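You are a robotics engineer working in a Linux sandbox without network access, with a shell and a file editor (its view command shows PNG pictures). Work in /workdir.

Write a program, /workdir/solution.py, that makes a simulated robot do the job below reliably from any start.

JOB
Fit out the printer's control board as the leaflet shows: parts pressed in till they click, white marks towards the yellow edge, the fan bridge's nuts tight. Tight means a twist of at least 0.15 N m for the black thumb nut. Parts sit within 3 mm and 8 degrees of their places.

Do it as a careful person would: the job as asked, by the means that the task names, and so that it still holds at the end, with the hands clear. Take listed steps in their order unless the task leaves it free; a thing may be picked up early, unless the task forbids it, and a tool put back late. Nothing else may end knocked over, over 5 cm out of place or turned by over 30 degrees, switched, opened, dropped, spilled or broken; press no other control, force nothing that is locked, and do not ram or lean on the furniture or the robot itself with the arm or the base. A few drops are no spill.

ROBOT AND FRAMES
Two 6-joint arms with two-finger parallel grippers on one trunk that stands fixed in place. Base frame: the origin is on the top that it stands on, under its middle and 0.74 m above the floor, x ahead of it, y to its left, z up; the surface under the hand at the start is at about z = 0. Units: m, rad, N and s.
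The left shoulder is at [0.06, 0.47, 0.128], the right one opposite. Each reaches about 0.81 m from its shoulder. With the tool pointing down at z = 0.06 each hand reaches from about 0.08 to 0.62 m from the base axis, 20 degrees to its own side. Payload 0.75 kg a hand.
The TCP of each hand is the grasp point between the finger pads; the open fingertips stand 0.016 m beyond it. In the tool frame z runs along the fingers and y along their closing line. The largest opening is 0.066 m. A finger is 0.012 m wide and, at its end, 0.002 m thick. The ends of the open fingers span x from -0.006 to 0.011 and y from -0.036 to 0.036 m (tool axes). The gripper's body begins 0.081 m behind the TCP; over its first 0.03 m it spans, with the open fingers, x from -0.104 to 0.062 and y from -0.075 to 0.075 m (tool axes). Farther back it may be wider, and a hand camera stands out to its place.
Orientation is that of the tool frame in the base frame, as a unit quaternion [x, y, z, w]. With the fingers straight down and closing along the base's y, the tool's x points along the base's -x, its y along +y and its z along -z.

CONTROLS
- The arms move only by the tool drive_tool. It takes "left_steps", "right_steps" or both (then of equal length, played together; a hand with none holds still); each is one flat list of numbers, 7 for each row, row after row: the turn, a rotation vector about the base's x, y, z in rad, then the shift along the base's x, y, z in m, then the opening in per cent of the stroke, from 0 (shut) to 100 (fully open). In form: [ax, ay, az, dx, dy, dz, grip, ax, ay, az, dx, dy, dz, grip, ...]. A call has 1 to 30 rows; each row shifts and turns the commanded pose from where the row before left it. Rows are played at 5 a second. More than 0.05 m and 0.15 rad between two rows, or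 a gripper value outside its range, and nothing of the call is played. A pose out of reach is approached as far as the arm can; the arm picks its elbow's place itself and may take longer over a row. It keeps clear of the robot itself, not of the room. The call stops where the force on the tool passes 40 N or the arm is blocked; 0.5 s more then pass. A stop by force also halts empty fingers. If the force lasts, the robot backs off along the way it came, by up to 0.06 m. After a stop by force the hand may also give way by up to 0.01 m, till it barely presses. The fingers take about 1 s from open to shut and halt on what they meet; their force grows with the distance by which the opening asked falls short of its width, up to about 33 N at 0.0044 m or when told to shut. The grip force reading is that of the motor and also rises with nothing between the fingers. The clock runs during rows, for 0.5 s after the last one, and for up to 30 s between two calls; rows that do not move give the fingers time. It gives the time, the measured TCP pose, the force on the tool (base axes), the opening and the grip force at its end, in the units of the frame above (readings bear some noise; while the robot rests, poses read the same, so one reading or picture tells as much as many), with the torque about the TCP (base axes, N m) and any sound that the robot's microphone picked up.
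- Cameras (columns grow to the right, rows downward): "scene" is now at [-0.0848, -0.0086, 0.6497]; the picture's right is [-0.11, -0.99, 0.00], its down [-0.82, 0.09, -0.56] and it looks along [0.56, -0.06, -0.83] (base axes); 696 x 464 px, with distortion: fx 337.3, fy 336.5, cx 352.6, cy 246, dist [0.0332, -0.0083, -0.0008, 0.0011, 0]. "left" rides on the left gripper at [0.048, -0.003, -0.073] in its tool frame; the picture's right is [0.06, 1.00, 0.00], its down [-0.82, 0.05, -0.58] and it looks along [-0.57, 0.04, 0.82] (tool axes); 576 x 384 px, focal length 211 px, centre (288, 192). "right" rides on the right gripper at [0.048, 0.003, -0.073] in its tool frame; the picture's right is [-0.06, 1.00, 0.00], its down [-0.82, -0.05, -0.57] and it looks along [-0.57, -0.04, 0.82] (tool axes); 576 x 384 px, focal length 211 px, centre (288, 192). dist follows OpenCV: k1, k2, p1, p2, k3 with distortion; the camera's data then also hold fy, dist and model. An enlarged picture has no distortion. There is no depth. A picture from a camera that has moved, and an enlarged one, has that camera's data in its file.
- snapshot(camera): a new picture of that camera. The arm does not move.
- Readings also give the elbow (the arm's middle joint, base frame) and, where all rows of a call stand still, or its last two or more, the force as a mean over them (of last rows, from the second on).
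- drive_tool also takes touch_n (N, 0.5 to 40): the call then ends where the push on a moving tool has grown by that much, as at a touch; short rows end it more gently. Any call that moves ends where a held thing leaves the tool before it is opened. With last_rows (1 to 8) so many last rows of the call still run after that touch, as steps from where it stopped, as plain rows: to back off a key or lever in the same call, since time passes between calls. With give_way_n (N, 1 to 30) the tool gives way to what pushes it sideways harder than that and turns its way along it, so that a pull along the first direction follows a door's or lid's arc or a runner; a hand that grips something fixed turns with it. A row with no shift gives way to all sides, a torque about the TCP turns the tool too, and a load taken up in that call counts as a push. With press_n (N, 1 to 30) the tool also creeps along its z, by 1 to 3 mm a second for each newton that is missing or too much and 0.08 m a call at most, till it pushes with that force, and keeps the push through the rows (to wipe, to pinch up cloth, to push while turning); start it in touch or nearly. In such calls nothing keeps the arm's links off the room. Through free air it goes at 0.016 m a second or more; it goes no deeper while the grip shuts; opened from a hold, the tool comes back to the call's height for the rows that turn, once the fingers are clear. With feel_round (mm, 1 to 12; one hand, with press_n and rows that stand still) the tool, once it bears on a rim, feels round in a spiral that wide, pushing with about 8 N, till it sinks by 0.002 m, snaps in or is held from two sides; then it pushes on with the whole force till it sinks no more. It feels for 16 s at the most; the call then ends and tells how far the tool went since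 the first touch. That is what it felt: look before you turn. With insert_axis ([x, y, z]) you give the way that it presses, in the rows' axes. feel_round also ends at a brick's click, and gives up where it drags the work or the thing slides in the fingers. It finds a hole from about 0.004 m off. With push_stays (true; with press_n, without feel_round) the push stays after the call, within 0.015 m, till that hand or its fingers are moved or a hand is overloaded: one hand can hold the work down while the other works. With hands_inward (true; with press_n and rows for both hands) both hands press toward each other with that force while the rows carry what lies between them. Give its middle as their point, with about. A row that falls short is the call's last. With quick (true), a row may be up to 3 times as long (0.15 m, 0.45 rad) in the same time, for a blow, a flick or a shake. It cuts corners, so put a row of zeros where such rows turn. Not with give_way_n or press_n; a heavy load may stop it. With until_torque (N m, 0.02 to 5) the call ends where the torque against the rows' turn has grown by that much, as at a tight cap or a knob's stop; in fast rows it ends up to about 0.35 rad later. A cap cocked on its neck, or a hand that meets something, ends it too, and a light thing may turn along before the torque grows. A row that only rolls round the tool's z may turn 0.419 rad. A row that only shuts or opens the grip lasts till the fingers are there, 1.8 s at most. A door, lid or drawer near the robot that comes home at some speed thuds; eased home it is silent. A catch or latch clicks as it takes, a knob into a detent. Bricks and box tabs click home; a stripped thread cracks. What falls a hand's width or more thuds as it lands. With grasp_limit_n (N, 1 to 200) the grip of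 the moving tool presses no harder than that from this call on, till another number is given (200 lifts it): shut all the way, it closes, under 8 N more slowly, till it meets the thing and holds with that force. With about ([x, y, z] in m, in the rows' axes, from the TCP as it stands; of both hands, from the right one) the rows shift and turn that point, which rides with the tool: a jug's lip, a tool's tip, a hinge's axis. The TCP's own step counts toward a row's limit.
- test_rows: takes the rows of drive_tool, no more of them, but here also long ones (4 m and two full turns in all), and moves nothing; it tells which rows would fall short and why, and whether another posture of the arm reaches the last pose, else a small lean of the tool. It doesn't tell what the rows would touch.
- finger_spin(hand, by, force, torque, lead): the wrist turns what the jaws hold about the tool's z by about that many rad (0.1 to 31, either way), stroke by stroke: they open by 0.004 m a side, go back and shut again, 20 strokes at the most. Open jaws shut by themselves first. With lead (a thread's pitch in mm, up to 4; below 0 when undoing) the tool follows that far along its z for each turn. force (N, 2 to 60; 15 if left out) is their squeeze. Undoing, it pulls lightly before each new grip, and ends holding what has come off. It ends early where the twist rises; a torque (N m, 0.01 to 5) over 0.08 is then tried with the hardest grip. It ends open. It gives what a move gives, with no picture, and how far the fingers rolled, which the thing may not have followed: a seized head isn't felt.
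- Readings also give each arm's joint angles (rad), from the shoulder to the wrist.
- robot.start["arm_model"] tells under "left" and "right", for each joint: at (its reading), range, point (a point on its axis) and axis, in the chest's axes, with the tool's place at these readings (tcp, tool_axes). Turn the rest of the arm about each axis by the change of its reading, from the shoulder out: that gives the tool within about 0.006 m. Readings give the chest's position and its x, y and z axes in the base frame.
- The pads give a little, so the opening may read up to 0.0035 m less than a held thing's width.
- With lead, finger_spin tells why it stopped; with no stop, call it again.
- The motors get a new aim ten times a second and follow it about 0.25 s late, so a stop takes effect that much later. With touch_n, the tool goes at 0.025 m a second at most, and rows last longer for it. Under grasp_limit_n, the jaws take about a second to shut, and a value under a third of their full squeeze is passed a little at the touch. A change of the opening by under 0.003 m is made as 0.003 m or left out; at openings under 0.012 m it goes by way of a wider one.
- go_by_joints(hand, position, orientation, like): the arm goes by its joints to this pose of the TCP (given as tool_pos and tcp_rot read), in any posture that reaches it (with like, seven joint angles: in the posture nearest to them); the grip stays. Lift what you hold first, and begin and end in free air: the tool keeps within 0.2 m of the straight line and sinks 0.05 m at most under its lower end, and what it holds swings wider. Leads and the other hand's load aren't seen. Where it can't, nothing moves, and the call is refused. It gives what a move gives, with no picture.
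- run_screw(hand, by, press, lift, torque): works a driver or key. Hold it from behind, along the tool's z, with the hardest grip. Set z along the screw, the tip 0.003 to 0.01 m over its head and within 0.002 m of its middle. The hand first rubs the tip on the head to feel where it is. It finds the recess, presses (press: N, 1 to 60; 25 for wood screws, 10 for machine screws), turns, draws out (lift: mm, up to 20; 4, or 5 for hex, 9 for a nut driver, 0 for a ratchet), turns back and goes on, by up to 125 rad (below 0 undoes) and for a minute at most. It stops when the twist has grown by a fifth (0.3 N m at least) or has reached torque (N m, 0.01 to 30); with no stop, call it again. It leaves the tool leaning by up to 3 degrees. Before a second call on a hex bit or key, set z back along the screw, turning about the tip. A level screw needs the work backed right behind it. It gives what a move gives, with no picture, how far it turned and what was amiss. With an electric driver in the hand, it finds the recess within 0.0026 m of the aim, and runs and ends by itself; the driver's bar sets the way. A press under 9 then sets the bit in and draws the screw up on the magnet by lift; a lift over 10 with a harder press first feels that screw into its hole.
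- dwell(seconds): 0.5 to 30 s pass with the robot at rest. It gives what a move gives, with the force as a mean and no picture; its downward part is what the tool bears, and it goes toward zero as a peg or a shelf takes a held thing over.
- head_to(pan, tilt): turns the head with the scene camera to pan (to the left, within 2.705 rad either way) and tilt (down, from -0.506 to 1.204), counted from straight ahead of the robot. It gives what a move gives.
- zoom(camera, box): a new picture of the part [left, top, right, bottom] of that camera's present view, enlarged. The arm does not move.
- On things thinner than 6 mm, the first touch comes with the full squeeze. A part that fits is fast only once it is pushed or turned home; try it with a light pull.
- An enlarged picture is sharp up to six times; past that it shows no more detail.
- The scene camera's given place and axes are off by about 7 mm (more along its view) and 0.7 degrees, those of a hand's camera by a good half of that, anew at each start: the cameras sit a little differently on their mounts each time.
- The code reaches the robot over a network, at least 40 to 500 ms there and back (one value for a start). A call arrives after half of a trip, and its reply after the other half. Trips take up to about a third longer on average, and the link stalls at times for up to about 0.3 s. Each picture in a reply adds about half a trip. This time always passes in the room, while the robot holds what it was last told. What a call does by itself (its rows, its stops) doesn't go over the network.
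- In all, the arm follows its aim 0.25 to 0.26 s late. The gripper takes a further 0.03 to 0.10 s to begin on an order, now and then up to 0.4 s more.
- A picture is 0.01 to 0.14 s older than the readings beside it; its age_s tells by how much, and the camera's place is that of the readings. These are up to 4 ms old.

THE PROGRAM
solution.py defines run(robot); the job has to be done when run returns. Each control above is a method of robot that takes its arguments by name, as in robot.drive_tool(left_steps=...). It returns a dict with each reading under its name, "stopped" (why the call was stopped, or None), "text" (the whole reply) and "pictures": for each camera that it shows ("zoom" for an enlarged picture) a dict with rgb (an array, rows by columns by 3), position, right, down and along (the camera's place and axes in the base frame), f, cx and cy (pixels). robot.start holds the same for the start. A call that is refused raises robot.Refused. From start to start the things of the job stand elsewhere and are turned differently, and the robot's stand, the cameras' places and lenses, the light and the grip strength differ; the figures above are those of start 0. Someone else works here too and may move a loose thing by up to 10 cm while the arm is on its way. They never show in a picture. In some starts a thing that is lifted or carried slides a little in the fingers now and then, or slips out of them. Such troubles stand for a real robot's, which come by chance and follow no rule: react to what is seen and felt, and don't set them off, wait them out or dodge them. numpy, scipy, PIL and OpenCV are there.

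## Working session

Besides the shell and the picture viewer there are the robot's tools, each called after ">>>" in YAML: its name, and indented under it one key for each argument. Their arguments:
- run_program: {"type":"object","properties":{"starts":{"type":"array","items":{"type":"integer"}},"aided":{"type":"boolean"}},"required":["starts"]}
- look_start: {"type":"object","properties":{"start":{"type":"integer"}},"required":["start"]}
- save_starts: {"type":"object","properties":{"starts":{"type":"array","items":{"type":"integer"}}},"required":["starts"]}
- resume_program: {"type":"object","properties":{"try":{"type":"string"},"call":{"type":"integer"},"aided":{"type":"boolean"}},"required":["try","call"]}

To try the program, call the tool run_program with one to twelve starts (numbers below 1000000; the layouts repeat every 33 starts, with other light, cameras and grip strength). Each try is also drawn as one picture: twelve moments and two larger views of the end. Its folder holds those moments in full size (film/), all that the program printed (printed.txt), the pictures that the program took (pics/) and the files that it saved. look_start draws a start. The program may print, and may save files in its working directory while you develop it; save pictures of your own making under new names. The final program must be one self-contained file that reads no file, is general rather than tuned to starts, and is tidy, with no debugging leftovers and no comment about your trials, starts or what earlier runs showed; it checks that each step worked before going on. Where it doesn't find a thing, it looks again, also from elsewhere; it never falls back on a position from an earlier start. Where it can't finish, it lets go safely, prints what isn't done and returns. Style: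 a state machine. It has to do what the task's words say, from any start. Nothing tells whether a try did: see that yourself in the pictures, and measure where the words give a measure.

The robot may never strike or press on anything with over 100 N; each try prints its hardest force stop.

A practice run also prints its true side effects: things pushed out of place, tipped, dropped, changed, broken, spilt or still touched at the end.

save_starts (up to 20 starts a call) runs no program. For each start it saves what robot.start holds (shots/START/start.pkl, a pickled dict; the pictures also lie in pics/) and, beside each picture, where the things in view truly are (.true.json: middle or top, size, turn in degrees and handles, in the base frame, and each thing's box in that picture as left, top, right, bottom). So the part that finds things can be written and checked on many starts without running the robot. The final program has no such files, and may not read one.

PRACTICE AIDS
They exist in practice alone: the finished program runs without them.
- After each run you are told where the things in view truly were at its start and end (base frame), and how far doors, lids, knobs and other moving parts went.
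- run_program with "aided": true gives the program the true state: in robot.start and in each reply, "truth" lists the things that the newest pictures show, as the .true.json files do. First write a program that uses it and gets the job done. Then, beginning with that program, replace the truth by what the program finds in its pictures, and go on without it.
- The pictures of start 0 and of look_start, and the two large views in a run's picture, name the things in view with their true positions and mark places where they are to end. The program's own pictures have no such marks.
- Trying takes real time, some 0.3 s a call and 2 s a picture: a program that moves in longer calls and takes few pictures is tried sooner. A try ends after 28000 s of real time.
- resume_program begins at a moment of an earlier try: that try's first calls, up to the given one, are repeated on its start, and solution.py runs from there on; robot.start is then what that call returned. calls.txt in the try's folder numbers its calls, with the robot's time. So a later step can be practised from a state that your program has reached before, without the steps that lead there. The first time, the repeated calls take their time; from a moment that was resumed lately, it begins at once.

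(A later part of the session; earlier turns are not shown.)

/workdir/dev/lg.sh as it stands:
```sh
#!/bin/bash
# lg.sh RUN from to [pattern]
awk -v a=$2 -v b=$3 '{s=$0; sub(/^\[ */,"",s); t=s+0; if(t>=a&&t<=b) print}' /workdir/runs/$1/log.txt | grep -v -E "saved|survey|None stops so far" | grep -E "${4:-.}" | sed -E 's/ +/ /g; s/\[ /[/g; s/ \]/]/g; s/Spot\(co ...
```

```bash
cd /workdir && cat src/35_things.py src/70_survey.py
```

```text
# ---------------------------------------------------------------------------------------------
# The things of the job, as the leaflet shows them
# ---------------------------------------------------------------------------------------------
# The board's frame has its origin in the middle of its top, x away from the yellow edge and y to the left.
# A part's frame is parallel to that when the part is fitted, with its origin on the socket's mouth.

HALF_TURN = pose(turn(np.pi * Z))


@dataclass
class Grip:
    """Two parallel faces to pinch: the closing axis, and the box between them."""
    axis: int
    low: tuple
    high: tuple
    cost: float = 0.0


@dataclass(eq=False)
class Kind:
    name: str
    colour: str
    shape: Shape        # how it looks
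    body: Shape         # the room that it takes
    grips: list
    symmetry: list
    top: tuple = None   # where a fingertip presses it home
    flip: np.ndarray = None  # a turn after which it looks nearly, but not quite, the same

    @property
    def stem(self):
        """How far it reaches into its socket."""
        return -self.shape.low[2]

    @property
    def makeshifts(self):
        """A pinch from end to end, to fetch out a part that cannot be taken by its sides."""
        low, high = self.grips[0].low, self.grips[0].high
        return [Grip(2, (*low[:2], -self.stem), (*high[:2], self.top[2]), 2.0)] if self.top else []


def header(axis, count, apart):
    """Two rows of pins along the x or y axis, each in a black strip."""
    def oriented(along, across, z, colour):
        return block(*((along, across) if axis == 0 else (across, along)), z, colour)

    solids = []
    for row in (-apart / 2, apart / 2):
        solids.append(oriented(2.54 * count - 0.05, about(row, 2.4), (0, 2.4), "black"))
        solids += [oriented(about(2.54 * (k - (count - 1) / 2), 0.64), about(row, 0.64), (-6.05, 0), "gold")
                   for k in range(count)]
    return solids


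def driver(colour):
    card, sink = block(21.45, 15.45, (2.4, 4.1), colour, 0.3), (-4.15, 9.75)
    looks = [card, block(sink, 12.9, (4.1, 6.5), colour), block((-10, -6.6), 8.8, (4.1, 5.25), "white")]
    looks += [block(sink, about(3.567 * (k - 1.5), 2.2), (6.5, 16.9), colour) for k in range(4)]
    body = [block(21.45, 15.45, (0, 4.1), colour), block(sink, 12.9, (4.1, 16.9), colour),
            block(18.5, 13.4, (-6.05, 0), colour)]
    grips = [Grip(1, (-4.15, -6.45, 7), (9.75, 6.45, 16.9)), Grip(0, (-4.15, -6.45, 7), (9.75, 6.45, 16.9), 0.3),
             Grip(0, (-10.7, -7.7, 0.5), (10.7, 7.7, 4.1), 0.2), Grip(1, (-10.7, -7.7, 0.5), (10.7, 7.7, 4.1), 0.2)]
    return Kind(f"{colour} driver", colour, Shape(looks + header(0, 8, 12.7), 0.8), Shape(body, 2), grips,
                [np.eye(4)], (1, 0, 16.9), HALF_TURN)


def module(name, colour, length, pins, fittings):
    looks = [block(20.6, length, (2.4, 4), colour, 0.3), block((-7.2, -3.8), 16, (4, 5.5), "white")]
    body = [block(20.6, length, (0, 4), colour), block(12, 11, (4, 7), colour),
            block(15.9, 2.54 * pins - 1.9, (-6.05, 0), colour)]
    box = (-10.3, -length / 2, 0.5), (10.3, length / 2, 4)
    return Kind(name, colour, Shape(looks + fittings + header(1, pins, 15.24), 0.8), Shape(body, 2),
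                [Grip(0, *box, 0.2), Grip(1, *box)], [np.eye(4)], (0, 0, 7), HALF_TURN)


def relay():
    case = block(16, 22, (0, 24), "black", 0.9)
    blades = [block(7, about(y, 1), (-8.3, 0), "gold") for y in (-6.1, 6.1)]
    label, box = block(8, 14, (23.9, 24.1), "metal"), ((-8, -11, 0), (8, 11, 24))
    return Kind("relay", "black", Shape([case, label] + blades, 0.8), Shape([case, block(7, 13.2, (-8.3, 0), "gold")], 2),
                [Grip(0, *box), Grip(1, *box)], [np.eye(4), HALF_TURN], (0, 0, 24))


def fuse(name, colour):
    looks = [block(18.9, 4.6, (0, 11.05), colour, 0.5), block(19.4, 5.3, (11.05, 12.55), colour, 0.4)]
    looks += [block(about(x, 5.2), 0.7, (-6.65, 0), "metal") for x in (-4.7, 4.7)]
    body = [block(19, 5, (0, 12.55), colour), block(14.6, 0.7, (-6.65, 0), colour)]
    box = (-9.5, -2.5, 0), (9.5, 2.5, 12.55)
    return Kind(f"{name} fuse", colour, Shape(looks, 0.8), Shape(body, 2), [Grip(0, *box), Grip(1, *box)],
                [np.eye(4), HALF_TURN], (0, 0, 12.55))


def terminal_block(colour, ways):
    width = 7.6 * ways - 0.2
    body = [block(12.8, width, (0, 14.9), colour, 0.6), block(6.9, width - 4, (-8, 0), colour, 0.5)]
    looks = [block((-6.3, -2.7), width - 2.6, (14.9, 15.9), "white")]
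    for y in 7.6 * (np.arange(ways) - (ways - 1) / 2):
        looks += [column(2, y, 2.3, (14.8, 15.1), "metal", 10), block((-6.6, -6), about(y, 4.2), (3, 7.4), "black")]
    box = (-6.4, -width / 2, 0), (6.4, width / 2, 14.9)
    return Kind(f"{colour} terminal block", colour, Shape(body + looks, 0.8), Shape(body, 2),
                [Grip(0, *box), Grip(1, *box)], [np.eye(4)], (0, 0, 14.9), HALF_TURN)


def stick():
    solids = [block(17, 7.6, (0, 31.5), "teal", 1.6), block(8.4, 2.5, (-6.5, 0), "metal", 0.5)]
    box = (-8.5, -3.8, 1), (8.5, 3.8, 30.5)
    return Kind("stick", "teal", Shape(solids, 0.8), Shape(solids, 2), [Grip(0, *box), Grip(1, *box)],
                [np.eye(4), HALF_TURN], (0, 0, 31.5))


def bridge():
    solids = [block(46, 216, (0, 4), "white")] + [block(40, about(y, 40), (4, 14), "black", 0.3) for y in (-30, 30)]
    marks = [column(0, y, 8, (14, 14.1), "white") for y in (-30, 30)] + [column(0, y, 3.3, (4, 4.1), "metal") for y in (-95, 95)]
    grips = [Grip(0, (-20, low, 4), (20, low + 14, 14)) for low in (-24, 10)]
    return Kind("fan bridge", "black", Shape(solids + marks, 1.5), Shape(solids, 4), grips, [np.eye(4), HALF_TURN])


def thumb_nut():
    section = [(x, y, z) for y in (-2.3, 2.3) for z, reach in ((2.4, 11.8), (12.6, 11.8), (14, 10.2)) for x in (-reach, reach)]
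    ribs = [(np.array(section) @ turn(k * np.pi / 5 * Z).T, "black", 0.0) for k in range(5)]
    core, body = ((np.vstack([column(0, 0, 7.2, (0,), "", 20)[0], column(0, 0, radius, (foot, 14), "", 20)[0]]), "black", 0.0)
                  for radius, foot in ((10.5, 1.7), (11.9, 2.4)))
    rings = [column(0, 0, 6, (13, 14.05), "gold", 20), column(0, 0, 3.9, (-0.1, 14.1), "black", 10)]
    return Kind("thumb nut", "black", Shape(ribs + [core] + rings, 1.0), Shape([body], 3),
                [Grip(1, (-4, -11.9, 2.4), (4, 11.9, 12.6)), Grip(2, (-7, -7, 0), (7, 7, 14), 0.3)],
                [pose(turn(k * np.pi / 5 * Z)) for k in range(10)], flip=pose(turn(np.pi * X), 15 * Z))


DRIVERS = {colour: driver(colour) for colour in ("blue", "gold", "red")}
PROCESSOR = module("processor", "blue", 43.6, 16, [block(11.8, 10.8, (4, 7.05), "black"),
                                                   block(8.4, (14.5, 21.3), (4, 7.05), "metal", 0.3),
                                                   block(8.6, about(-14, 3.5), (4, 6.1), "metal", 0.5)])
WIRELESS = module("wireless module", "purple", 25.8, 9, [block(12, 11, (4, 7), "metal", 0.3)])
STICK, RELAY, BRIDGE, NUT = stick(), relay(), bridge(), thumb_nut()
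FUSES = [fuse("red", "red"), fuse("blue", "blue"), fuse("yellow", "gold")]
GREEN_BLOCK, ORANGE_BLOCK = terminal_block("green", 2), terminal_block("orange", 3)

BOARD_HEIGHT = 63.0
STUD = 12.0     # length of the threaded studs on the posts
STUD_END = 8.0  # and what stands out of the bridge
POSTS = [np.array([44.0, y, 33.0]) for y in (95, -95)]
SUPPLY = Shape([block((-61, 65), 207, (-BOARD_HEIGHT, -5), "metal")], 50)


def board_shapes():
    """The board as it looks, the room that it takes on its power supply, and the fittings on it."""
    def socket(x, y, depth, width, height, colour):
        return block(about(x, depth), about(y, width), (0, height), colour)

    sockets = [socket(44, 32 * k + row, 22.24, 4.85, 8.34, colour) for row in (-6.35, 6.35)
               for k, colour in zip(range(2, -3, -1), ("blue", "blue", "gold", "gold", "red"))]
    sockets += [socket(row, y, 4.75, length, 7.91, "black") for row in (-7.6, 7.6) for y, length in ((48, 42.35), (-3, 24.58))]
    sockets += [socket(0, y, 18, 24, 9.67, "white") for y in (-44, -81)] + [socket(0, 92, 12.43, 6.7, 8.64, "metal")]
    sockets += [socket(-44, y, 20.82, 7.51, 8.59, "black") for y in (90, 68, 46)]
    sockets += [socket(-44, y, 11.48, width, 9.13, "black") for y, width in ((16, 15.74), (-13, 15.74), (-47, 23.34), (-84, 23.34))]
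    posts = [solid for x, y, top in POSTS for solid in (column(x, y, 6, (0, top), "metal", 6),
                                                        column(x, y, 2.96, (top, top + STUD), "metal", 16))]
    plate = [block((-61.1, 69.7), 211.8, (-2.5, 0), "board"), block((-61.1, 71.5), 217.6, (-5, -2.49), "black"),
             block((-68.4, -61.1), 217.6, (-9.7, 0), "gold")]
    base = SUPPLY.solids + [block((-68.4, 71.5), 217.6, (-10, 0), "metal")]
    return Shape(plate + sockets + posts, 2), Shape(base + sockets + posts, 3), Shape(plate[2:] + sockets + posts, 20)


BOARD, BOARD_BODY, FITTINGS = board_shapes()
BRIDGE_SEAT = np.array([44.0, 0.0, 33.0])
BRIDGED_BOARD = Shape(BOARD.solids + [(corners + BRIDGE_SEAT, *rest) for corners, *rest in BRIDGE.shape.solids[:-2]], 2)
MAT = Shape([block((-143, 141), 732, (-BOARD_HEIGHT, 8 - BOARD_HEIGHT), "white")], 3)
HOLDERS = Shape([block(about(-91.8, 25.5), about(y, 12.3), (-55, -49), "white") for y in (-156, -196, -236)]
                + [block(about(-31.5, 18.4), about(y, width), (-55, -47.3), "white")
                   for y, width in ((-156, 22.5), (-211, 22.5), (-266, 30.4), (-321, 30.4))]
                + [block(about(-90, 19.6), about(-301, 13.7), (-55, -48.5), "white")], 3)

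# What goes where, in the leaflet's order.
PLAN = ([(DRIVERS[colour], (44, y, 8.34)) for colour, y in zip(("blue", "blue", "gold", "gold", "red"), range(64, -65, -32))]
        + [(PROCESSOR, (0, 48, 7.91)), (WIRELESS, (0, -3, 7.91))]
        + [(STICK, (0, 92, 8.64)), (RELAY, (0, -44, 9.67)), (RELAY, (0, -81, 9.67))]
        + [(kind, (-44, y, 8.59)) for kind, y in zip(FUSES, (90, 68, 46))]
        + [(kind, (-44, y, 9.13)) for kind, y in ((GREEN_BLOCK, 16), (GREEN_BLOCK, -13), (ORANGE_BLOCK, -47), (ORANGE_BLOCK, -84))]
        + [(BRIDGE, BRIDGE_SEAT)] + [(NUT, post + 4 * Z) for post in POSTS])


# ---------------------------------------------------------------------------------------------
# The gripper
# ---------------------------------------------------------------------------------------------

TIP = np.array([3.2, 0.0, 16.0])  # middle of the fingertips, in the tool's frame
FULL_OPENING = 66.0


def finger(side):
    """One finger of the shut gripper, as two solids between sections (z, x from, x to, y from, y to)."""
    tip, waist = (16, -1.8, 8.2, 0, 1.6), (-24, -16.2, 16.7, 4.05, 18.8)
    rear = [waist, (-45, -24, 29, 6, 28), (-54, -27, 31, 7, 28), (-63, -24, 26, 7.9, 28)]
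    return [(np.array([[x, side * y, z] for z, *span in sections for x in span[:2] for y in span[2:]], float), "black", 0.0)
            for sections in ([tip, waist], rear)]


FINGERS = {side: Shape(finger(side), 2) for side in (-1, 1)}
PALM = Shape([block((-22, 24), 150, (-111, -80), "black"), block((-22, 24), 122, (-80, -63), "black"),
              block((22, 70), 22, (-94, -68), "black"), block((-112, -22), 50, (-150, -92), "black"),
              block((-30, 26), 72, (-200, -111), "black")], 8)


def finger_ends(opening):
    """The wedges in which both fingers end, as one shape."""
    return Shape([(finger(side)[0][0] + side * opening / 2 * Y, "black", 0.0) for side in (-1, 1)], 0.7)


def finger_places(opening):
    """Both fingers with their poses in the tool's frame."""
    return [(shape, shift(side * opening / 2 * Y)) for side, shape in FINGERS.items()]
# ---------------------------------------------------------------------------------------------
# Looking at the bench
# ---------------------------------------------------------------------------------------------

MAT_COLOUR = np.array([0.64, 0.71, 0.77])
BOARD_JITTER = np.array([0, 0, 1.2 * DEG, 1.5, 1.5, 0])  # by so much the board may seem to move from one look to the next


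def in_view(camera, things):
    """Shapes with poses in the base frame, as poses in a camera's frame."""
    return [(shape, inverse(camera.pose) @ place) for shape, place in things]


def around(point, reach):
    """Corners of a flat box about a point."""
    return point + reach * np.array(list(itertools.product((-1, 1), (-1, 1), (-0.6, 0.6))))


@dataclass(eq=False)
class Part:
    kind: Kind
    place: np.ndarray       # its pose in the base frame or, while it is held, in the tool's
    covariance: np.ndarray  # of that pose, in its own axes about its middle
    holder: Arm = None
    sure: float = 0.0       # evidence that it is this way round, and not flipped

    @property
    def pose(self):
        return self.place if self.holder is None else self.holder.tool @ self.place

    @pose.setter
    def pose(self, value):
        self.place = value if self.holder is None else inverse(self.holder.tool) @ value

    @property
    def middle(self):
        return carry(self.pose, self.kind.shape.middle)

    @property
    def swing(self):
        """Its move, in its own axes, when it swings by one rad between the fingers that hold it."""
        tool = inverse(self.place)
        move = np.r_[tool[:3, 1], np.cross(tool[:3, 1], self.kind.shape.middle - carry(tool, TIP - 3 * Z))]
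        return move * (self.holder is not None)

    def loosen(self, angle, distance):
        """Allows for its having moved by so much."""
        self.covariance = self.covariance + doubt(angle, distance) ** 2

    def flip(self):
        axes = twice(self.kind.flip)
        self.place, self.covariance, self.sure = self.place @ self.kind.flip, axes.T @ self.covariance @ axes, -self.sure

    def pinch(self, arm, place):
        """An arm has taken it; the fingers have centred it and turned it into their line."""
        kept = twice(place).T @ np.diag([0, 1, 0, 1, 0, 1]) @ twice(place)
        self.place, self.covariance, self.holder, arm.load = place, kept @ self.covariance @ kept.T, arm, self
        self.loosen(2 * DEG, 0.5)


class Bench:
    """What is known of the board and of the parts about it."""

    def __init__(self, robot):
        self.rig = Rig(robot)
        self.room = Room(self.rig)
        self.calibration = None
        self.mat = self.leaflet = None  # their poses; the mat's frame is the board's where that first stood
        self.parts = []     # loose and held parts that have been recognised
        self.fitted = []    # kinds, with their poses in the board's frame
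        self.spots = []     # patches that have not been looked at closely

    @property
    def board(self):
        return self.calibration.board

    @property
    def looks(self):
        """The board's model; the bridge counts as a part of it once it is fitted."""
        return BRIDGED_BOARD if any(kind is BRIDGE for kind, _ in self.fitted) else BOARD

    def mounted(self):
        """The fitted parts, as shapes with poses."""
< truncated lines 295-302 >
...rt is not subject and part.holder is not None]
        if subject is not None and self.calibration is not None:
            things += [(BOARD_BODY, self.board @ shift(-1.5 * Z)), (HOLDERS, self.mat)]
        return in_view(camera, things)

    def floors(self):
        return [(TABLE, self.mat @ shift(-BOARD_HEIGHT * Z)), (MAT, self.mat)]

    def afloat(self, kind, place):
        """How far a part at this pose would be from anything that it could rest on; below zero it would sink in."""
        corners, things = carry(place, kind.shape.hull), self.floors() + [(BOARD_BODY, self.board)] + self.mounted()
        return float(min(shape.distance(carry(inverse(T), corners)).min() for shape, T in things))

    def on_mat(self, points, margin=0.0):
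        return (np.abs(carry(inverse(self.mat), points) - MAT.middle) < MAT.high - MAT.middle - margin)[..., :2].all(-1)

    def height(self, part):
        """How far a part seems to be over the mat or the table."""
        corners = carry(part.pose, part.kind.shape.hull)
        return float((carry(inverse(self.mat), corners)[:, 2] - np.where(self.on_mat(corners, 3), MAT.high[2], MAT.low[2])).min())

    def park(self, arm):
        if np.abs(arm.joints - arm.home).max() > 0.1:
            self.room.travel(arm, arm.home)

    def make_way(self, arm):
        """Takes the other arm out of this one's way."""
        self.park(self.rig.other(arm))

    def balance(self, camera, picture):
        """Sets a camera's white from the mat beside the board."""
        spots = np.array([(x, side * y, 8 - BOARD_HEIGHT) for x in range(-130, 131, 20) for y in range(150, 351, 20) for side in (-1, 1)])
        spots = carry(inverse(picture.camera) @ self.board, spots)
        u, v = picture.project(spots[picture.shows(spots)]).astype(int).T
        colours = cv2.blur(picture.rgb, (3, 3))[v, u]
        colours = colours[colours.sum(1) >= np.percentile(colours.sum(1), 50)] if len(colours) > 30 else []
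        if len(colours):
            camera.white = camera.white * np.median(colours, 0) / MAT_COLOUR

    def spot_board(self):
        """Finds the board with the scene camera, among the green patches in view."""
        scene = self.rig.scene
        overview = scene.snapshot()
        green = (colour_maps(overview.rgb)[COLOURS.index("board")] > 0.5).astype("u1")
        _, _, stats, middles = cv2.connectedComponentsWithStats(cv2.morphologyEx(green, cv2.MORPH_CLOSE, np.ones((5, 5))))
        yellow = cv2.dilate(colour_maps(overview.rgb)[COLOURS.index("gold")], np.ones((5, 5)))
        patches = [(np.sum(yellow[top:top + height + 5, left:left + width] > 0.5) / area, middle)
                   for (left, top, width, height, area), middle in zip(stats[1:], middles[1:]) if area > 800]
        for (_, middle), angle in itertools.product(sorted(patches, key=lambda patch: -patch[0])[:4], (0, -8 * DEG, 8 * DEG)):
            guess = pose(spin(2, angle), on_plane(overview, middle, BOARD_HEIGHT))
            picture = scene.close_up(carry(guess, BOARD.hull * 1.25))
            fit = Matcher(picture, BOARD, None).track(inverse(scene.pose) @ guess, doubt(0.04, 10), tries=5, enough=0.5)
            if fit.edges > 0.4:
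                seen = scene.pose @ fit.pose
                return overview, fit, pose(spin(2, np.arctan2(seen[1, 0], seen[0, 0])), (*seen[:2, 3], BOARD_HEIGHT))
        raise Trouble("the board is not in view")

    def find_board(self):
        overview, fit, self.mat = self.spot_board()
        self.calibration = Calibration(self.rig, self.mat)
        self.calibration.see_board(self.rig.scene, fit, BOARD.middle)
        self.balance(self.rig.scene, overview)
        self.find_leaflet()

    def board_near(self, guess):
        """The best fit of the board, with what is on it, that the scene camera finds near a pose."""
        scene = self.rig.scene
        picture, expected = scene.close_up(carry(guess, BOARD.hull * 1.5)), inverse(scene.pose) @ guess

        def fit_near(T, reach):
            hidden = [(kind.body, T @ seat) for kind, seat in self.fitted if kind is not BRIDGE]
            return Matcher(picture, self.looks, None, hidden).track(T, np.diag([0.004, 0.004, reach / 150, reach, reach, 2]), tries=4, enough=0.5)

        return max((fit_near(fit_near(expected, reach).pose, 1.5) for reach in (3, 8, 14, 20)), key=lambda fit: fit.score)

    def follow_board(self):
        """Looks whether the board has been shifted, and where to."""
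        for arm in self.rig.arms:
            self.park(arm)
        scene, fit = self.rig.scene, self.board_near(self.board)
        if fit.edges < 0.35:
            fit = self.board_near(self.spot_board()[2])
        if fit.edges < 0.35:
            raise Trouble("the board is not in view")
        step = gap(self.board, scene.pose @ fit.pose) * (0, 0, 1, 1, 1, 0)
        if norm(step[3:]) > 2 or abs(step[2]) > 2 * DEG:
            self.calibration.board = nudge(step, self.board[:3, 3]) @ self.board
            self.calibration.allow_board_shift(20)
            self.calibration.see_board(scene, fit, BOARD.middle)
            self.room.furnish(self.board, self.mat, self.leaflet)

    def note_board(self, seen, pivot):
        """Follows the board where the work on it has shifted it a little."""
        step = gap(self.board, seen, pivot) * (0, 0, 1, 1, 1, 0)
        step -= np.clip(step, -BOARD_JITTER, BOARD_JITTER) * 0.5
        if norm(step[3:]) > 1.2 or abs(step[2]) > 0.25 * DEG:
            self.calibration.board = nudge(step, carry(self.board, pivot)) @ self.board
            self.room.furnish(self.board, self.mat, self.leaflet)

    def find_leaflet(self):
        """Finds the foot of the leaflet, which stands behind the board."""
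        picture = self.rig.scene.snapshot()
        grid = np.stack(np.meshgrid(np.arange(150.0, 330, 2), np.arange(-500.0, 500, 2), [-BOARD_HEIGHT]), -1)[:, :, 0]
        pixels = picture.project(carry(inverse(picture.camera) @ self.board, grid)).astype("f")
        _, saturation, value = cv2.split(cv2.cvtColor(cv2.remap(picture.rgb, pixels, None, cv2.INTER_LINEAR), cv2.COLOR_RGB2HSV))
        white = cv2.morphologyEx(((saturation < 0.14) & (value > 0.6)).astype("u1"), cv2.MORPH_OPEN, np.ones((3, 3)))
        count, labels, stats, _ = cv2.connectedComponentsWithStats(white)
        if count < 2 or stats[1:, 4].max() < 2000:
            raise Trouble("the leaflet is not in view")
        sheet = grid[labels == 1 + stats[1:, 4].argmax()]
        foot = np.percentile(sheet[:, 0], 1)
        across = sheet[sheet[:, 0] < foot + 25, 1]
        self.leaflet = self.board @ shift((foot - 2, (across.min() + across.max()) / 2, -BOARD_HEIGHT))
        self.room.furnish(self.board, self.mat, self.leaflet)

    def see_board(self, arm):
        """Fits the board to a picture and learns from it. Says whether it was made out."""
        picture, spread = arm.close_up(carry(self.board, BOARD.hull * 1.15)), 1.5 * self.calibration.spread(arm, BOARD.middle)
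        fit = Matcher(picture, BOARD, None, self.covers(arm)).track(inverse(arm.pose) @ self.board, spread, tries=5, enough=0.68)
        if fit.edges < 0.54 or fit.seen < 1500:
            return False
        if self.calibration.surprise(arm, fit, BOARD.middle) > 7:
            raise Trouble(f"the views of the {arm.name} camera do not agree")
        self.calibration.see_board(arm, fit, BOARD.middle)
        self.room.furnish(self.board, self.mat, self.leaflet)
        return True

    def see_fingers(self, arm):
        """Learns from the fingertips where the hand's camera sits."""
        tips, expected = finger_ends(arm.opening), inverse(arm.mount)
        picture = arm.close_up(carry(arm.tool, [(x, y * (arm.opening / 2 + 18), z) for x, z in ((16, 20), (-10, -5)) for y in (-1, 1)]))
        fit = Matcher(picture, tips, carry(expected, TIP)).track(expected, doubt(0.008, 2.5), TIP, tries=4, enough=0.4)
        if fit.edges > 0.25:
            self.calibration.see_fingers(arm, fit)

    def viewpoints(self, arm, target, distances, count=600):
        """Random postures in which the hand's camera sees a point just above its fingers."""
        up, bearing = np.arcsin(RANDOM.uniform(np.sin(38 * DEG), 1, count)), RANDOM.uniform(-np.pi, np.pi, count)
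        eyes = shift(target) @ np.tile(np.eye(4), (count, 1, 1))
        eyes[:, :3, :3] = spin(2, bearing) @ spin(1, np.pi / 2 + up) @ spin(2, RANDOM.uniform(-np.pi, np.pi, count))
        eyes[:, :3, 3] -= eyes[:, :3, 2] * RANDOM.uniform(*distances, (count, 1))
        tools = eyes @ pose(spin(0, -24 * DEG)) @ inverse(arm.mount)
        postures = backward(arm.name, tools)
        postures = postures[(leeway(postures) > 0.1) & (postures[:, 2] > 0.5) & (postures[:, 4] > 0.65)]
        postures = postures[self.room.clearance(arm, postures) > 25]
        eyes = (forward(arm.name, postures) @ arm.mount)[:, :3, 3]
        blocked = sum(self.hides(target + (x, y, 0), eyes) for x in (-10, 0, 10) for y in (-10, 0, 10))
        return postures[blocked <= blocked.min(initial=9)]

    def hides(self, point, eyes):
        """For each of some eyes, whether one of the big things stands between it and a point."""
        hidden = np.zeros(len(eyes), bool)
        for shape, place in ((BOARD_BODY, self.board), (LEAFLET, self.leaflet), (BASES, np.eye(4))):
            start = carry(inverse(place), point)
            if shape.distance(start) > 0:
                hidden |= shape.cast(start, carry(inverse(place), eyes) - start)[0] < 1
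        return hidden

    def calibrate(self, arm):
        """Looks at the board from several postures, first from afar, to learn how the arm truly stands."""
        arm.grip, seen = FULL_OPENING, 0
        for attempt in range(12):
            postures = self.viewpoints(arm, carry(self.board, 10 * Z), (170 if seen else 270, 420))
            postures = postures[np.argsort(np.abs(postures - arm.joints).max(1))[:60]]
            merit = [self.calibration.gain(arm, joints) - 0.5 * np.abs(joints - arm.joints).max() for joints in postures]
            self.room.travel(arm, postures[np.argmax(merit)])
            if attempt == 0:
                self.balance(arm, arm.snapshot())
            seen += self.see_board(arm)
            if seen == 6:
                self.park(arm)
                for opening in (60, 22):
                    self.rig.set_grip(arm, opening)
                    self.see_fingers(arm)
                self.mat = self.board
                return
        raise Trouble(f"the {arm.name} camera does not find the board")

    def watch(self, camera, part, angle, distance, picture=None, astray=np.eye(4)):
        """Looks at a part that may have moved by so much, and brings its pose up to date.

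        Returns the share of its edges that were seen; nought, if it was not made out."""
        shape = part.kind.shape
        if picture is None:
            picture = camera.close_up(around(part.middle, shape.radius + 2 * distance))
        expected = inverse(camera.pose) @ part.pose
        matcher = Matcher(picture, shape, carry(expected, shape.middle), self.covers(camera, part, astray), 8 + 2 * distance)
        swing = part.swing * min(0.15, 4 / shape.radius)
        fit = matcher.track(expected, doubt(angle, distance))
        spread = np.linalg.cholesky(doubt(angle, distance) ** 2 + np.outer(swing, swing) / 2)
        for share, enough in ((1, 0.7), (2.2, 0.58)):
            if part.holder is not None and fit.edges < enough:
                swung = max((matcher.track(expected @ nudge(side * share * swing, shape.middle), spread, tries=1) for side in (-1, 1)),
                            key=lambda other: other.score)
                fit = swung if swung.score > fit.score + 15 * share else fit
        for ribs in (-12 * DEG, 12 * DEG) if part.kind is NUT and fit.edges < 0.58 else ():
            turned = matcher.track(fit.pose @ pose(spin(2, ribs)), doubt(0.04, 1.0), tries=1)
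            if turned.score > fit.score + 15:
                fit, expected = turned, expected @ pose(spin(2, gap(np.eye(4), inverse(expected) @ turned.pose)[2]))
        if part.kind.flip is not None and part.sure < 150 and fit.fair:
            flipped = matcher.track(fit.pose @ part.kind.flip, doubt(0.03, 0.7), tries=1)
            part.sure += fit.score - flipped.score
            if part.sure < 0:
                part.flip()
                fit, expected = flipped, expected @ part.kind.flip
        if not fit.fair:
            return 0.0
        still = fit.weighed(expected, part.covariance + doubt(0.2 * angle, 0.2 * distance) ** 2, shape.middle)
        moved = max((fit.weighed(expected, part.covariance + doubt(share * angle, share * distance) ** 2 + np.outer(swing, swing), shape.middle)
                     for share in (0.3, 2.0)), key=lambda outcome: outcome[2])
        if moved[2] > still[2] + 2:
            seen, part.covariance, _ = moved
        elif camera is part.holder:  # a look from the same side tells nothing new of the distance
            seen, part.covariance, _ = fit.weighed(expected, part.covariance + doubt(0.2 * angle, 0.2 * distance) ** 2, shape.middle, 0.04)
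        else:
            seen, part.covariance, _ = still
        part.pose = camera.pose @ seen
        return fit.edges

    def ground(self, part):
        """Draws a loose part's pose towards what it rests on."""
        height, up = self.height(part), np.r_[0, 0, 0, part.pose[2, :3]]
        variance = up @ part.covariance @ up + 1.0
        if height ** 2 < 9 * variance:
            gain = part.covariance @ up / variance
            part.place = part.place @ nudge(-gain * height, part.kind.shape.middle)
            part.covariance = part.covariance - np.outer(gain, gain) * variance

    def compare_hands(self, part, taker):
        """Sees the other hand's fingers beside a held part, and gives the part the pose that it has for that hand.

        Returns that correction."""
        giver, tips, spread = part.holder, finger_ends(taker.opening), doubt(0.012, 2.0)
        picture = giver.close_up(np.vstack([carry(taker.tool, (tips.hull + tips.hull.clip((-2, -99, 16), (8, 99, 16))) / 2),
                                            around(part.middle, part.kind.shape.radius)]))
        self.watch(giver, part, 0.05, 1.0, picture)
        seen, covariance = inverse(giver.pose) @ taker.tool, spread ** 2
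        hidden = in_view(giver, giver.fingers() + [(part.kind.body, part.pose)])
        fit = Matcher(picture, tips, carry(seen, TIP), hidden).track(seen, spread, TIP, enough=0.45)
        if fit.edges > 0.33:
            seen, covariance, _ = fit.weighed(seen, covariance, TIP, 0.02)
        held = inverse(giver.pose @ seen) @ part.pose
        carried = twice(held).T @ lever(carry(held, part.kind.shape.middle) - TIP)
        part.pose, part.covariance = taker.tool @ held, part.covariance + carried @ covariance @ carried.T
        part.loosen(0.5 * DEG, 0.3)
        return taker.tool @ inverse(giver.pose @ seen)
```

```bash
cd /workdir && for f in $(grep -l "STATE press" runs/0{37,39,40,41}_start*/log.txt); do echo "== $f"; grep -B3 -A17 "STATE press" $f | grep -E "sits|STATE (press|check|end|begin|rec)|heard|push|TROUBLE" | sed -E 's/ +/ /g' | cut -c1-130; done | head -150
```

```text
== runs/037_start45/log.txt
[ 733 #483] sits [-1.09 -1.18 -0.51] [-0.07 0.72 2.59]
[ 733 #483] STATE press wireless module cpu 26
[ 740 #488] push 10 F [-0.19 -1.51 13.41] [350.58 -93.91 78.38] open 0.0
[ 741 #489] push 17 F [ 4.59 -11.95 24.8 ] [350.04 -90.72 77.34] open 0.0
[ 743 #490] push 23 F [ 5.31 -13.03 30.97] [349.57 -85.72 73.8 ] open 0.0
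[ 744 #491] push 28 F [-3.4 5.8 -0.3] [351.19 -83.56 74.68] open 0.0
[ 748 #494] STATE check wireless module cpu 26
[ 748 #495] sits [-6.18 -0.25 0.4 ] [-0.38 1.63 3.74]
[ 748 #495] STATE press wireless module cpu 27
[ 756 #502] push 10 F [ 3.73 -7.85 13.73] [348.69 -93.98 78.96] open 0.0
[ 758 #503] push 17 F [ 4.73 -11.32 21.69] [347.72 -88.87 77. ] open 0.0
[ 759 #504] push 23 F [ 5.29 -11.92 26.95] [346.25 -77.91 67.72] open 0.0
[ 760 #505] push 28 F [ 11.14 -25.48 29.7 ] [346.17 -77.57 69.19] open 0.0
[ 853 #576] sits [0.09 0.32 0.15] [-0.03 -0.89 -0.37]
[ 853 #576] STATE press wireless module cpu 32
[ 860 #582] reply drive_tool None heard: snap | stops so far: 2, the hardest at 40 N
[ 860 #582] push 10 F [ 2.29 3.51 15.67] [348.57 -96.24 77.36] open 0.0
[ 864 #585] STATE check wireless module cpu 32
[ 864 #586] sits [-0.88 -0.59 0.1 ] [-0.2 -0.26 -0.31]
[1562 #1002] sits [-0.48 1.24 1.81] [-0.68 0.09 4.81]
[1562 #1002] STATE press blue fuse cpu 78
[1569 #1008] push 10 F [-1.7 3.02 10.87] [295.26 -27.3 84.93] open 0.0
[1571 #1009] push 17 F [ 4.3 -6.49 24.35] [295.63 -26.21 84.86] open 0.0
[1572 #1010] push 23 F [ 5.73 -7.46 31.44] [295.52 -25.55 84.68] open 0.0
[1573 #1011] push 28 F [ 6.17 -7.28 35.97] [296.43 -23.28 84.53] open 0.0
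== runs/037_start46/log.txt
[ 453 #283] sits [ 4.31 -0.68 0.35] [-0.19 -0.45 0.43]
[ 453 #283] STATE press gold driver cpu 16
[ 462 #290] push 10 F [ 2.12 4.67 13.53] [381.83 -8.2 86.81] open 0.0
[ 464 #291] push 17 F [ 5.59 9.1 21.41] [381.62 -9.41 86.67] open 0.0
[ 465 #292] push 23 F [10.13 16.71 27.38] [381.48 -9.56 86.65] open 0.0
[ 467 #293] push 28 F [10.14 17.24 32.64] [381.4 -9.73 86.51] open 0.0
[ 471 #297] sits [11.65 -0.08 -0.09] [-0.29 -0.42 0.64]
[ 471 #297] STATE press gold driver cpu 16
[ 479 #303] push 10 F [ 1.12 2.49 12.42] [383.26 -9.19 86.87] open 0.0
[ 480 #304] push 17 F [ 5.07 8.83 22.18] [383.19 -8.87 86.63] open 0.0
[ 482 #305] push 23 F [ 8.62 14.1 28.86] [383.05 -8.84 86.52] open 0.0
[ 483 #306] push 28 F [ 9.71 15.27 35.28] [383.02 -8.89 86.39] open 0.0
== runs/039_start49/log.txt
[ 801 #497] sits [ 2.42 -4.2 -0.26] [-0.48 0.02 3.6 ]
[ 801 #497] STATE press processor cpu 32
[ 808 #503] push 10 F [ 3.37 7.22 15.22] [331.03 96.84 80.54] open 0.0
[ 810 #504] push 17 F [ 4.8 11.04 23.11] [331.29 95.68 79.75] open 0.0
[ 811 #505] push 23 F [ 9.42 19.24 30.5 ] [331.27 95.66 79.35] open 0.0
[ 812 #506] reply drive_tool stopped in row 4 (right hand): the force on the tool passed its limit at 40 N (the readings are from 
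[ 812 #506] push 28 F [ 7.84 17.79 32.25] [330.68 93.17 76.3 ] open 0.0
[ 816 #509] STATE check processor cpu 32
[ 816 #510] sits [-0.43 -1.13 -0.28] [-0.07 -1.1 0.88]
[ 818 #511] STATE begin_part wireless module cpu 32
== runs/039_start58/log.txt
[ 249 #152] sits [ 8.22 -1.65 -0.39] [-0.47 -1.21 1.91]
[ 249 #152] STATE press blue driver cpu 14
[ 257 #158] push 10 F [ 1.89 5.05 17.67] [ 383.72 -126.78 89.3 ] open 0.0
[ 259 #159] push 17 F [ 2.65 8.44 28.58] [ 383.42 -127.41 88.89] open 0.0
[ 260 #160] push 23 F [ 4.36 11.53 36.82] [ 383.23 -128.47 88.31] open 0.0
[ 264 #163] STATE check blue driver cpu 14
[ 264 #164] sits [13.65 -0.91 -0.55] [-0.34 -0.93 1.94]
[ 264 #164] STATE press blue driver cpu 15
[ 271 #169] push 10 F [ 4.37 7.14 16.87] [ 383.82 -127.16 89. ] open 0.0
[ 273 #170] push 17 F [ 4.86 9.66 25.82] [ 383.92 -128.22 88.61] open 0.0
[ 274 #171] push 23 F [ 5.02 11.61 31.97] [ 383.73 -128.88 88.34] open 0.0
[ 276 #172] push 28 F [ 5.68 13.59 37.38] [ 384.56 -130.84 88.06] open 0.0
[ 280 #175] STATE check blue driver cpu 15
[ 280 #176] sits [14.76 -1.08 -0.34] [-0.37 -1. 2.35]
[ 282 #177] TROUBLE the blue driver does not sit home
[ 282 #177] STATE recover blue driver cpu 15
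== runs/039_start60/log.txt
[ 658 #410] sits [-0.35 -1.18 0.35] [0.03 0.49 1.25]
[ 658 #410] STATE press wireless module cpu 31
[ 666 #417] reply drive_tool None heard: snap
[ 666 #417] push 10 F [ 0.86 2.77 17.66] [ 339.09 -100.78 77.58] open 0.0
[ 670 #420] STATE check wireless module cpu 31
[ 670 #421] sits [ 3.28 -0.1 0.86] [ 0.22 -0.54 1.39]
[ 671 #422] STATE begin_part stick cpu 31
== runs/040_start52/log.txt
[ 551 #327] sits [ 0.17 -0.1 0.32] [-0.29 0.26 0.67]
[ 551 #327] STATE press red driver cpu 26
[ 558 #333] reply drive_tool None heard: snap
[ 558 #333] push 10 F [ 3.6 3.45 15.03] [ 386.7 -112.71 86.1 ] open 0.0
[ 562 #336] STATE check red driver cpu 26
[ 562 #337] sits [0.38 1.63 0.04] [-0.42 -0.37 0.12]
[ 564 #338] STATE begin_part processor cpu 26
[ 791 #479] sits [ 0.05 -0.8 -0.44] [-0.51 1.8 -1.93]
[ 791 #479] STATE press wireless module cpu 39
[ 797 #483] reply drive_tool None heard: snap
[ 799 #484] push 10 F [-0.79 0.43 15.24] [338.09 -46.84 77.14] open 0.0
[ 803 #487] STATE check wireless module cpu 39
[ 803 #488] sits [-0.84 -0.47 -0.33] [-0.23 1.76 -1.98]
[ 805 #489] STATE begin_part stick cpu 39
== runs/040_start58/log.txt
[ 664 #394] sits [ 0.39 -0.32 -0.38] [0.32 0.38 1.22]
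[ 664 #394] STATE press wireless module cpu 36
[ 673 #401] reply drive_tool None heard: snap
[ 673 #401] push 10 F [ 2.22 2.78 12.16] [ 338.88 -154.01 76.87] open 0.0
[ 677 #404] STATE check wireless module cpu 36
[ 677 #405] sits [ 0.13 0.21 -0.37] [-0.34 0.21 0.87]
[ 679 #406] STATE begin_part stick cpu 36
== runs/040_start62/log.txt
[ 508 #245] sits [ 6.98 -0.92 -0.1 ] [-0.28 -0.95 1.74]
[ 508 #245] STATE press gold driver cpu 23
[ 517 #250] push 10 F [ 2.86 4.9 15.93] [390.19 -6.93 86.75] open 0.0
[ 519 #251] push 17 F [ 3.16 5.96 24.09] [390. -7.36 86.82] open 0.0
[ 520 #252] push 23 F [ 5.63 10.1 32.59] [389.86 -7.67 86.8 ] open 0.0
[ 525 #255] STATE check gold driver cpu 23
[ 525 #256] sits [12.72 -0.34 -0.23] [-0.26 -1. 1.73]
[ 525 #256] STATE press gold driver cpu 23
[ 533 #260] push 10 F [ 1.05 2.76 15.16] [388.05 -6.71 86.86] open 0.0
[ 534 #261] push 17 F [ 4.66 8.8 23.67] [388. -6.88 86.89] open 0.0
[ 536 #262] push 23 F [ 4.6 9.07 29.57] [387.92 -7.13 86.94] open 0.0
[ 538 #263] push 28 F [ 7.22 13.23 35.34] [389.41 -7.36 86.9 ] open 0.4
[ 543 #266] STATE check gold driver cpu 23
[ 543 #267] sits [10.89 2.36 0.08] [ 0.06 -1.08 2.19]
[ 545 #268] TROUBLE the gold driver does not sit home
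[ 545 #268] STATE recover gold driver cpu 23
== runs/040_start64/log.txt
[ 597 #369] sits [ 0.9 -1.9 -0.23] [-0.1 0.83 0.69]
[ 597 #369] STATE press wireless module cpu 31
[ 606 #376] push 10 F [ 2.83 -7.12 14.02] [335.63 -51.8 78.74] open 0.0
[ 607 #377] push 17 F [ 4.56 -10.33 21.7 ] [335.66 -51.71 78.55] open 0.0
[ 609 #378] push 23 F [ 7.29 -16.35 30.45] [335.64 -51.57 78.34] open 0.0
[ 610 #379] push 28 F [ 8.87 -19.24 33.84] [335.75 -51.47 78.95] open 0.0
[ 614 #382] STATE check wireless module cpu 31
[ 614 #383] sits [-1.13 -2.37 0.09] [0.13 1.14 0.79]
[ 614 #383] STATE press wireless module cpu 31
[ 620 #387] push 10 F [ 1.43 -4.47 13.63] [335.86 -51.6 78.48] open 0.0
[ 621 #388] push 17 F [ 4.44 -9.96 21.73] [334.81 -49.68 78.14] open 0.0
[ 623 #389] push 23 F [ 2.58 -7.87 26.76] [334.73 -49.42 78.01] open 0.0
[ 624 #390] push 28 F [ 5.46 -12.85 35.45] [334.69 -49.4 77.81] open 0.0
[ 628 #393] STATE check wireless module cpu 31
[ 628 #394] sits [-3.67 -1.88 0.07] [0.14 0.96 0.71]
[ 631 #395] TROUBLE the wireless module does not sit home
[ 631 #395] STATE recover wireless module cpu 32
== runs/041_start71/log.txt
[ 378 #224] sits [ 4.88 6.11 -0.18] [ 0.2 -0.64 1.62]
[ 378 #224] STATE press gold driver cpu 20
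[ 385 #229] push 10 F [ 1.38 5.02 15.97] [389.45 47.79 88.14] open 0.0
[ 386 #230] push 17 F [ 1.99 7.3 24.36] [388.95 45.89 87.71] open 0.0
[ 388 #231] push 23 F [ 5.57 12.9 32.98] [388.81 45.47 87.56] open 0.0
[ 389 #232] push 28 F [ 6.91 15.03 37.33] [390.15 44.57 87.98] open 0.0
[ 392 #235] STATE check gold driver cpu 20
[ 392 #236] sits [12.39 0.03 0.02] [-0.09 -0.57 1.23]
[ 392 #236] STATE press gold driver cpu 20
[ 401 #243] push 10 F [ 3.67 6.17 13.42] [390.01 41.07 85.94] open 0.0
[ 405 #246] STATE check gold driver cpu 20
[ 405 #247] sits [13.33 -0.39 -0.15] [-0.04 -0.77 1.66]
[ 407 #248] TROUBLE the gold driver does not sit home
[ 407 #248] STATE recover gold driver cpu 20
[ 858 #545] sits [-5.03 -0.08 -0.34] [-0.2 0.54 -0.21]
[ 858 #545] STATE press stick cpu 41
```

```bash
cd /workdir && dev/lg.sh 041_start71 825 935
```

```text
[825 #518] settled True [-0.06 -0.08 0.13 0.02 -0.87 0.04]
[826 #519] grip left 0.0 -> 6.9
[827 #520] grip right 17.1 -> 16.8
[829 #521] STATE inspect stick cpu 40
[829 #522] watch left stick OK e 0.48 c 0.65 seen 57 sure 0 turned 1.3 side 0.5 depth -0.0 (raw +0.1 0.9deg) sd 0.9
[829 #522] next grasp (0.0) None | held z [0.01 0.02 -1.] y [-0.01 1. 0.02] tip [0.31 0.16 12.46] w 8.1 c 0.00
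[829 #522] STATE insert stick cpu 40
[840 #526] watch left stick OK e 0.52 c 0.81 seen 68 sure 0 turned 1.2 side 0.5 depth -0.4 (raw +0.3 0.6deg) sd 0.9
[840 #526] sight e 0.89 seen 186 board off [0.1 -0.06 -0.08] [0.58 0.04 0.1] => turn [0.92 0.15 0.91] end [-0.91 0.62 6.94]
[846 #532] settled True [-0.03 -0.1 0.15 -0.15 -0.16 -0.4]
[853 #539] push 4 F [0.58 -2.9 11.96] turn [0.02 -0.21 -0.06] end [-0. -0.42 -4.7] open 6.9
[853 #539] landed
[853 #540] watch left stick OK e 0.48 c 0.76 seen 68 sure 0 turned 0.3 side 0.2 depth -0.0 (raw +0.1 0.3deg) sd 0.9
[853 #540] sight e 0.86 seen 188 board off [0.04 -0.04 -0.06] [0.61 0.16 0.18] => turn [0.18 -0.53 0.05] end [0.08 -0.67 -4.77]
[854 #541] reply drive_tool None heard: snap
[854 #541] push 9 F [2.08 -3.96 15.22] turn [0.52 -0.29 -0.07] end [-0.07 -0.66 -8.11] open 6.9
[854 #541] STATE release stick cpu 41
[856 #543] grip left 13.1 -> 12.9
[858 #544] STATE check stick cpu 41
[858 #545] watch left stick OK e 0.40 c 0.89 seen 51 sure 0 turned 3.1 side 2.6 depth -0.1 (raw +0.1 0.7deg) sd 1.0
[858 #545] watch left stick OK e 0.62 c 0.87 seen 54 sure 0 turned 2.5 side 0.2 depth -0.8 (raw -1.4 0.4deg) sd 1.1
[858 #545] placed e 0.86 [-5.03 -0.08 -0.34] [-0.19 -0.03 -6.69] board [343.55 50.84]
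[858 #545] sits [-5.03 -0.08 -0.34] [-0.2 0.54 -0.21]
[858 #545] STATE press stick cpu 41
[860 #546] grip left 0.0 -> 7.1
[861 #547] reply drive_tool None heard: pop
[864 #550] settled True [-0.12 0.11 -0.03 -0.18 -0.31 0.83]
[866 #552] push 10 F [2.41 -4.16 17.48] [343.5 144.07 103.49] open 6.9
[868 #553] push 17 F [0.23 -2.36 21.62] [340.69 143.44 102.38] open 6.9
[871 #556] grip left 30.0 -> 29.9
[871 #556] STATE check stick cpu 41
[871 #557] watch left stick BAD e 0.24 c 0.69 seen 41 sure 0 turned 1.3 side 1.7 depth 0.1 (raw +0.1 1.3deg) sd 2.3
[871 #557] watch left stick BAD e 0.29 c 0.76 seen 42 sure 0 turned 5.2 side 3.3 depth -0.1 (raw -0.1 5.2deg) sd 2.3
[873 #558] TROUBLE the stick is not to be made out at its place
[873 #558] STATE recover stick cpu 41
[879 #562] board now [343.55 50.84 62.31] [0.05 0.1 -0.25]
[879 #562] STATE check_again stick cpu 42
[884 #564] watch left stick BAD e 0.06 c 0.52 seen 64 sure 0 turned 0.0 side 0.5 depth -0.0 (raw -0.0 0.0deg) sd 3.0
[884 #564] watch left stick BAD e 0.18 c 0.54 seen 70 sure 0 turned 3.4 side 1.0 depth 0.5 (raw +0.5 3.4deg) sd 3.0
[889 #567] watch left stick BAD e 0.10 c 0.53 seen 87 sure 0 turned 0.2 side 1.5 depth 0.0 (raw +0.0 0.2deg) sd 3.0
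[889 #567] watch left stick OK e 0.29 c 0.92 seen 79 sure 0 turned 5.1 side 8.0 depth 2.0 (raw -1.0 4.1deg) sd 2.5
[889 #567] placed e 0.82 [4.75 0.45 0.03] [1.26 -4.02 -12.59] board [343.55 50.84]
[889 #567] sits [4.75 0.45 0.03] [1.31 -4.56 -6.12]
[893 #569] watch left stick BAD e 0.03 c 0.61 seen 79 sure 0 turned 0.3 side 2.7 depth -0.1 (raw -0.1 0.3deg) sd 1.9
[893 #569] watch left stick BAD e 0.39 c 0.71 seen 49 sure 0 turned 13.8 side 7.9 depth 0.2 (raw +0.2 13.8deg) sd 1.9
[895 #570] STATE begin_part relay cpu 43
[895 #570] STATE find relay cpu 43
[895 #570] examine 'black', ([228.25, 468.77, 10.]), area=731.0)
[898 #573] locate relay e 0.66 c 0.91 seen 165 score 652 [220.56 468.44 8.15] tilt 90
[898 #573] locate thumb nut e 0.27 c 0.98 seen 126 score 424 [236.07 465.09 27.03] tilt 118
[904 #576] locate relay e 0.88 c 0.96 seen 150 score 749 [222.13 469.99 7.98] tilt 90
[904 #576] locate thumb nut e 0.29 c 1.00 seen 124 score 324 [226.56 470.19 13.38] tilt 61
[904 #576] STATE pick relay cpu 45
[904 #576] first grasp left z [-1. 0. -0.] y [0. -1. 0.] tip [-0.5 0. 15.2] w 22.0 c 0.88 lean 0 slant 0
[911 #579] watch left relay OK e 0.80 c 0.96 seen 127 sure 0 turned 1.3 side 1.6 depth -0.2 (raw +0.1 0.5deg) sd 1.0
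[911 #579] afloat -0.0 -> -0.0
[912 #580] settled True [0.25 0.25 -0.24 0.69 0.14 1.59]
[914 #582] settled True [-0.15 0.03 -0.3 -0.34 -0.36 0.11]
[915 #583] grip left 0.0 -> 20.7
[917 #584] STATE inspect relay cpu 45
[917 #585] watch left relay OK e 0.82 c 0.86 seen 131 sure 0 turned 2.9 side 0.1 depth -0.1 (raw -1.4 0.2deg) sd 0.9
[917 #585] next grasp (2.2) z [0. 0.26 -0.97] y [-1. 0. 0.] tip [0. 1.55 18.56] w 16.0 c 0.98 | held z [-1. -0.01 -0.05] y [0.01 -1. -0.] tip [-1.09 -0.01 15.45] w 21.9 c
[917 #585] STATE hand_over relay cpu 45
[917 #585] meeting [225.73 -103.39 158.54] [-1.02 0.61 1.22 -1.1 1.11 1.16]
[930 #589] watch left relay OK e 0.77 c 0.92 seen 125 sure 0 turned 0.4 side 0.1 depth 0.0 (raw +0.1 0.5deg) sd 0.9
[930 #589] hands e 0.56 seen 90 [-0.06 0.09 -0.21] [1.43 0.38 0.13] sd [0.31 2.24 1.36]
[930 #590] watch right relay OK e 0.69 c 0.98 seen 125 sure 0 turned 1.2 side 2.7 depth 1.0 (raw -0.3 0.4deg) sd 0.7
[932 #591] settled True [-0.23 0.26 0.03 -0.41 -0.43 0.17]
[935 #594] settled True [-0.14 -0.05 0.13 -0.12 0.56 0.12]
```

```bash
cd /workdir && grep -n "clicks\|presses" src/*.py dev/*.py dev/*.sh | grep -v "^src/90_job" | cut -c1-160; head -30 src/10_geometry.py; grep -h "heard" runs/04*_start*/log.txt | sed -E 's/.*heard: ([a-z, ]+).*/\1/' | sort | uniq -c
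```

```text
src/35_things.py:27:    top: tuple = None   # where a fingertip presses it home
src/50_rig.py:128:        self.clicks = 0
src/50_rig.py:136:        """Calls a control, and listens for clicks."""
src/50_rig.py:141:        self.clicks += any("heard" in line and "snap" in line for line in reply["text"].splitlines())
dev/debug.py:159:    import resource; say('END clicks',rig.clicks,'todo',len(job.todo),'cpu %.0f'%_time.process_time(),'mem',resource.getrusage(0).ru_maxrss//10
"""Fits out the printer's control board as its leaflet shows.

Every part is found in the pictures by matching a solid model of it, picked up as it lies, passed
from hand to hand till it is held from its top, steered over its socket by the hand's camera and
pressed home. Lengths are in mm, angles in rad; a pose is a 4 x 4 matrix.
"""
import contextlib
import functools
import itertools
import os
from dataclasses import dataclass, field

os.environ.setdefault("OPENBLAS_NUM_THREADS", "1")

import cv2
import numpy as np
from scipy.spatial import ConvexHull
from scipy.spatial.transform import Rotation

cv2.setNumThreads(1)
RANDOM = np.random.default_rng(0)
X, Y, Z = np.eye(3)
DEG = np.pi / 180


# ---------------------------------------------------------------------------------------------
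# Geometry
# ---------------------------------------------------------------------------------------------

def turn(vector):
      1 pop
    272 snap
      1 thud 
```

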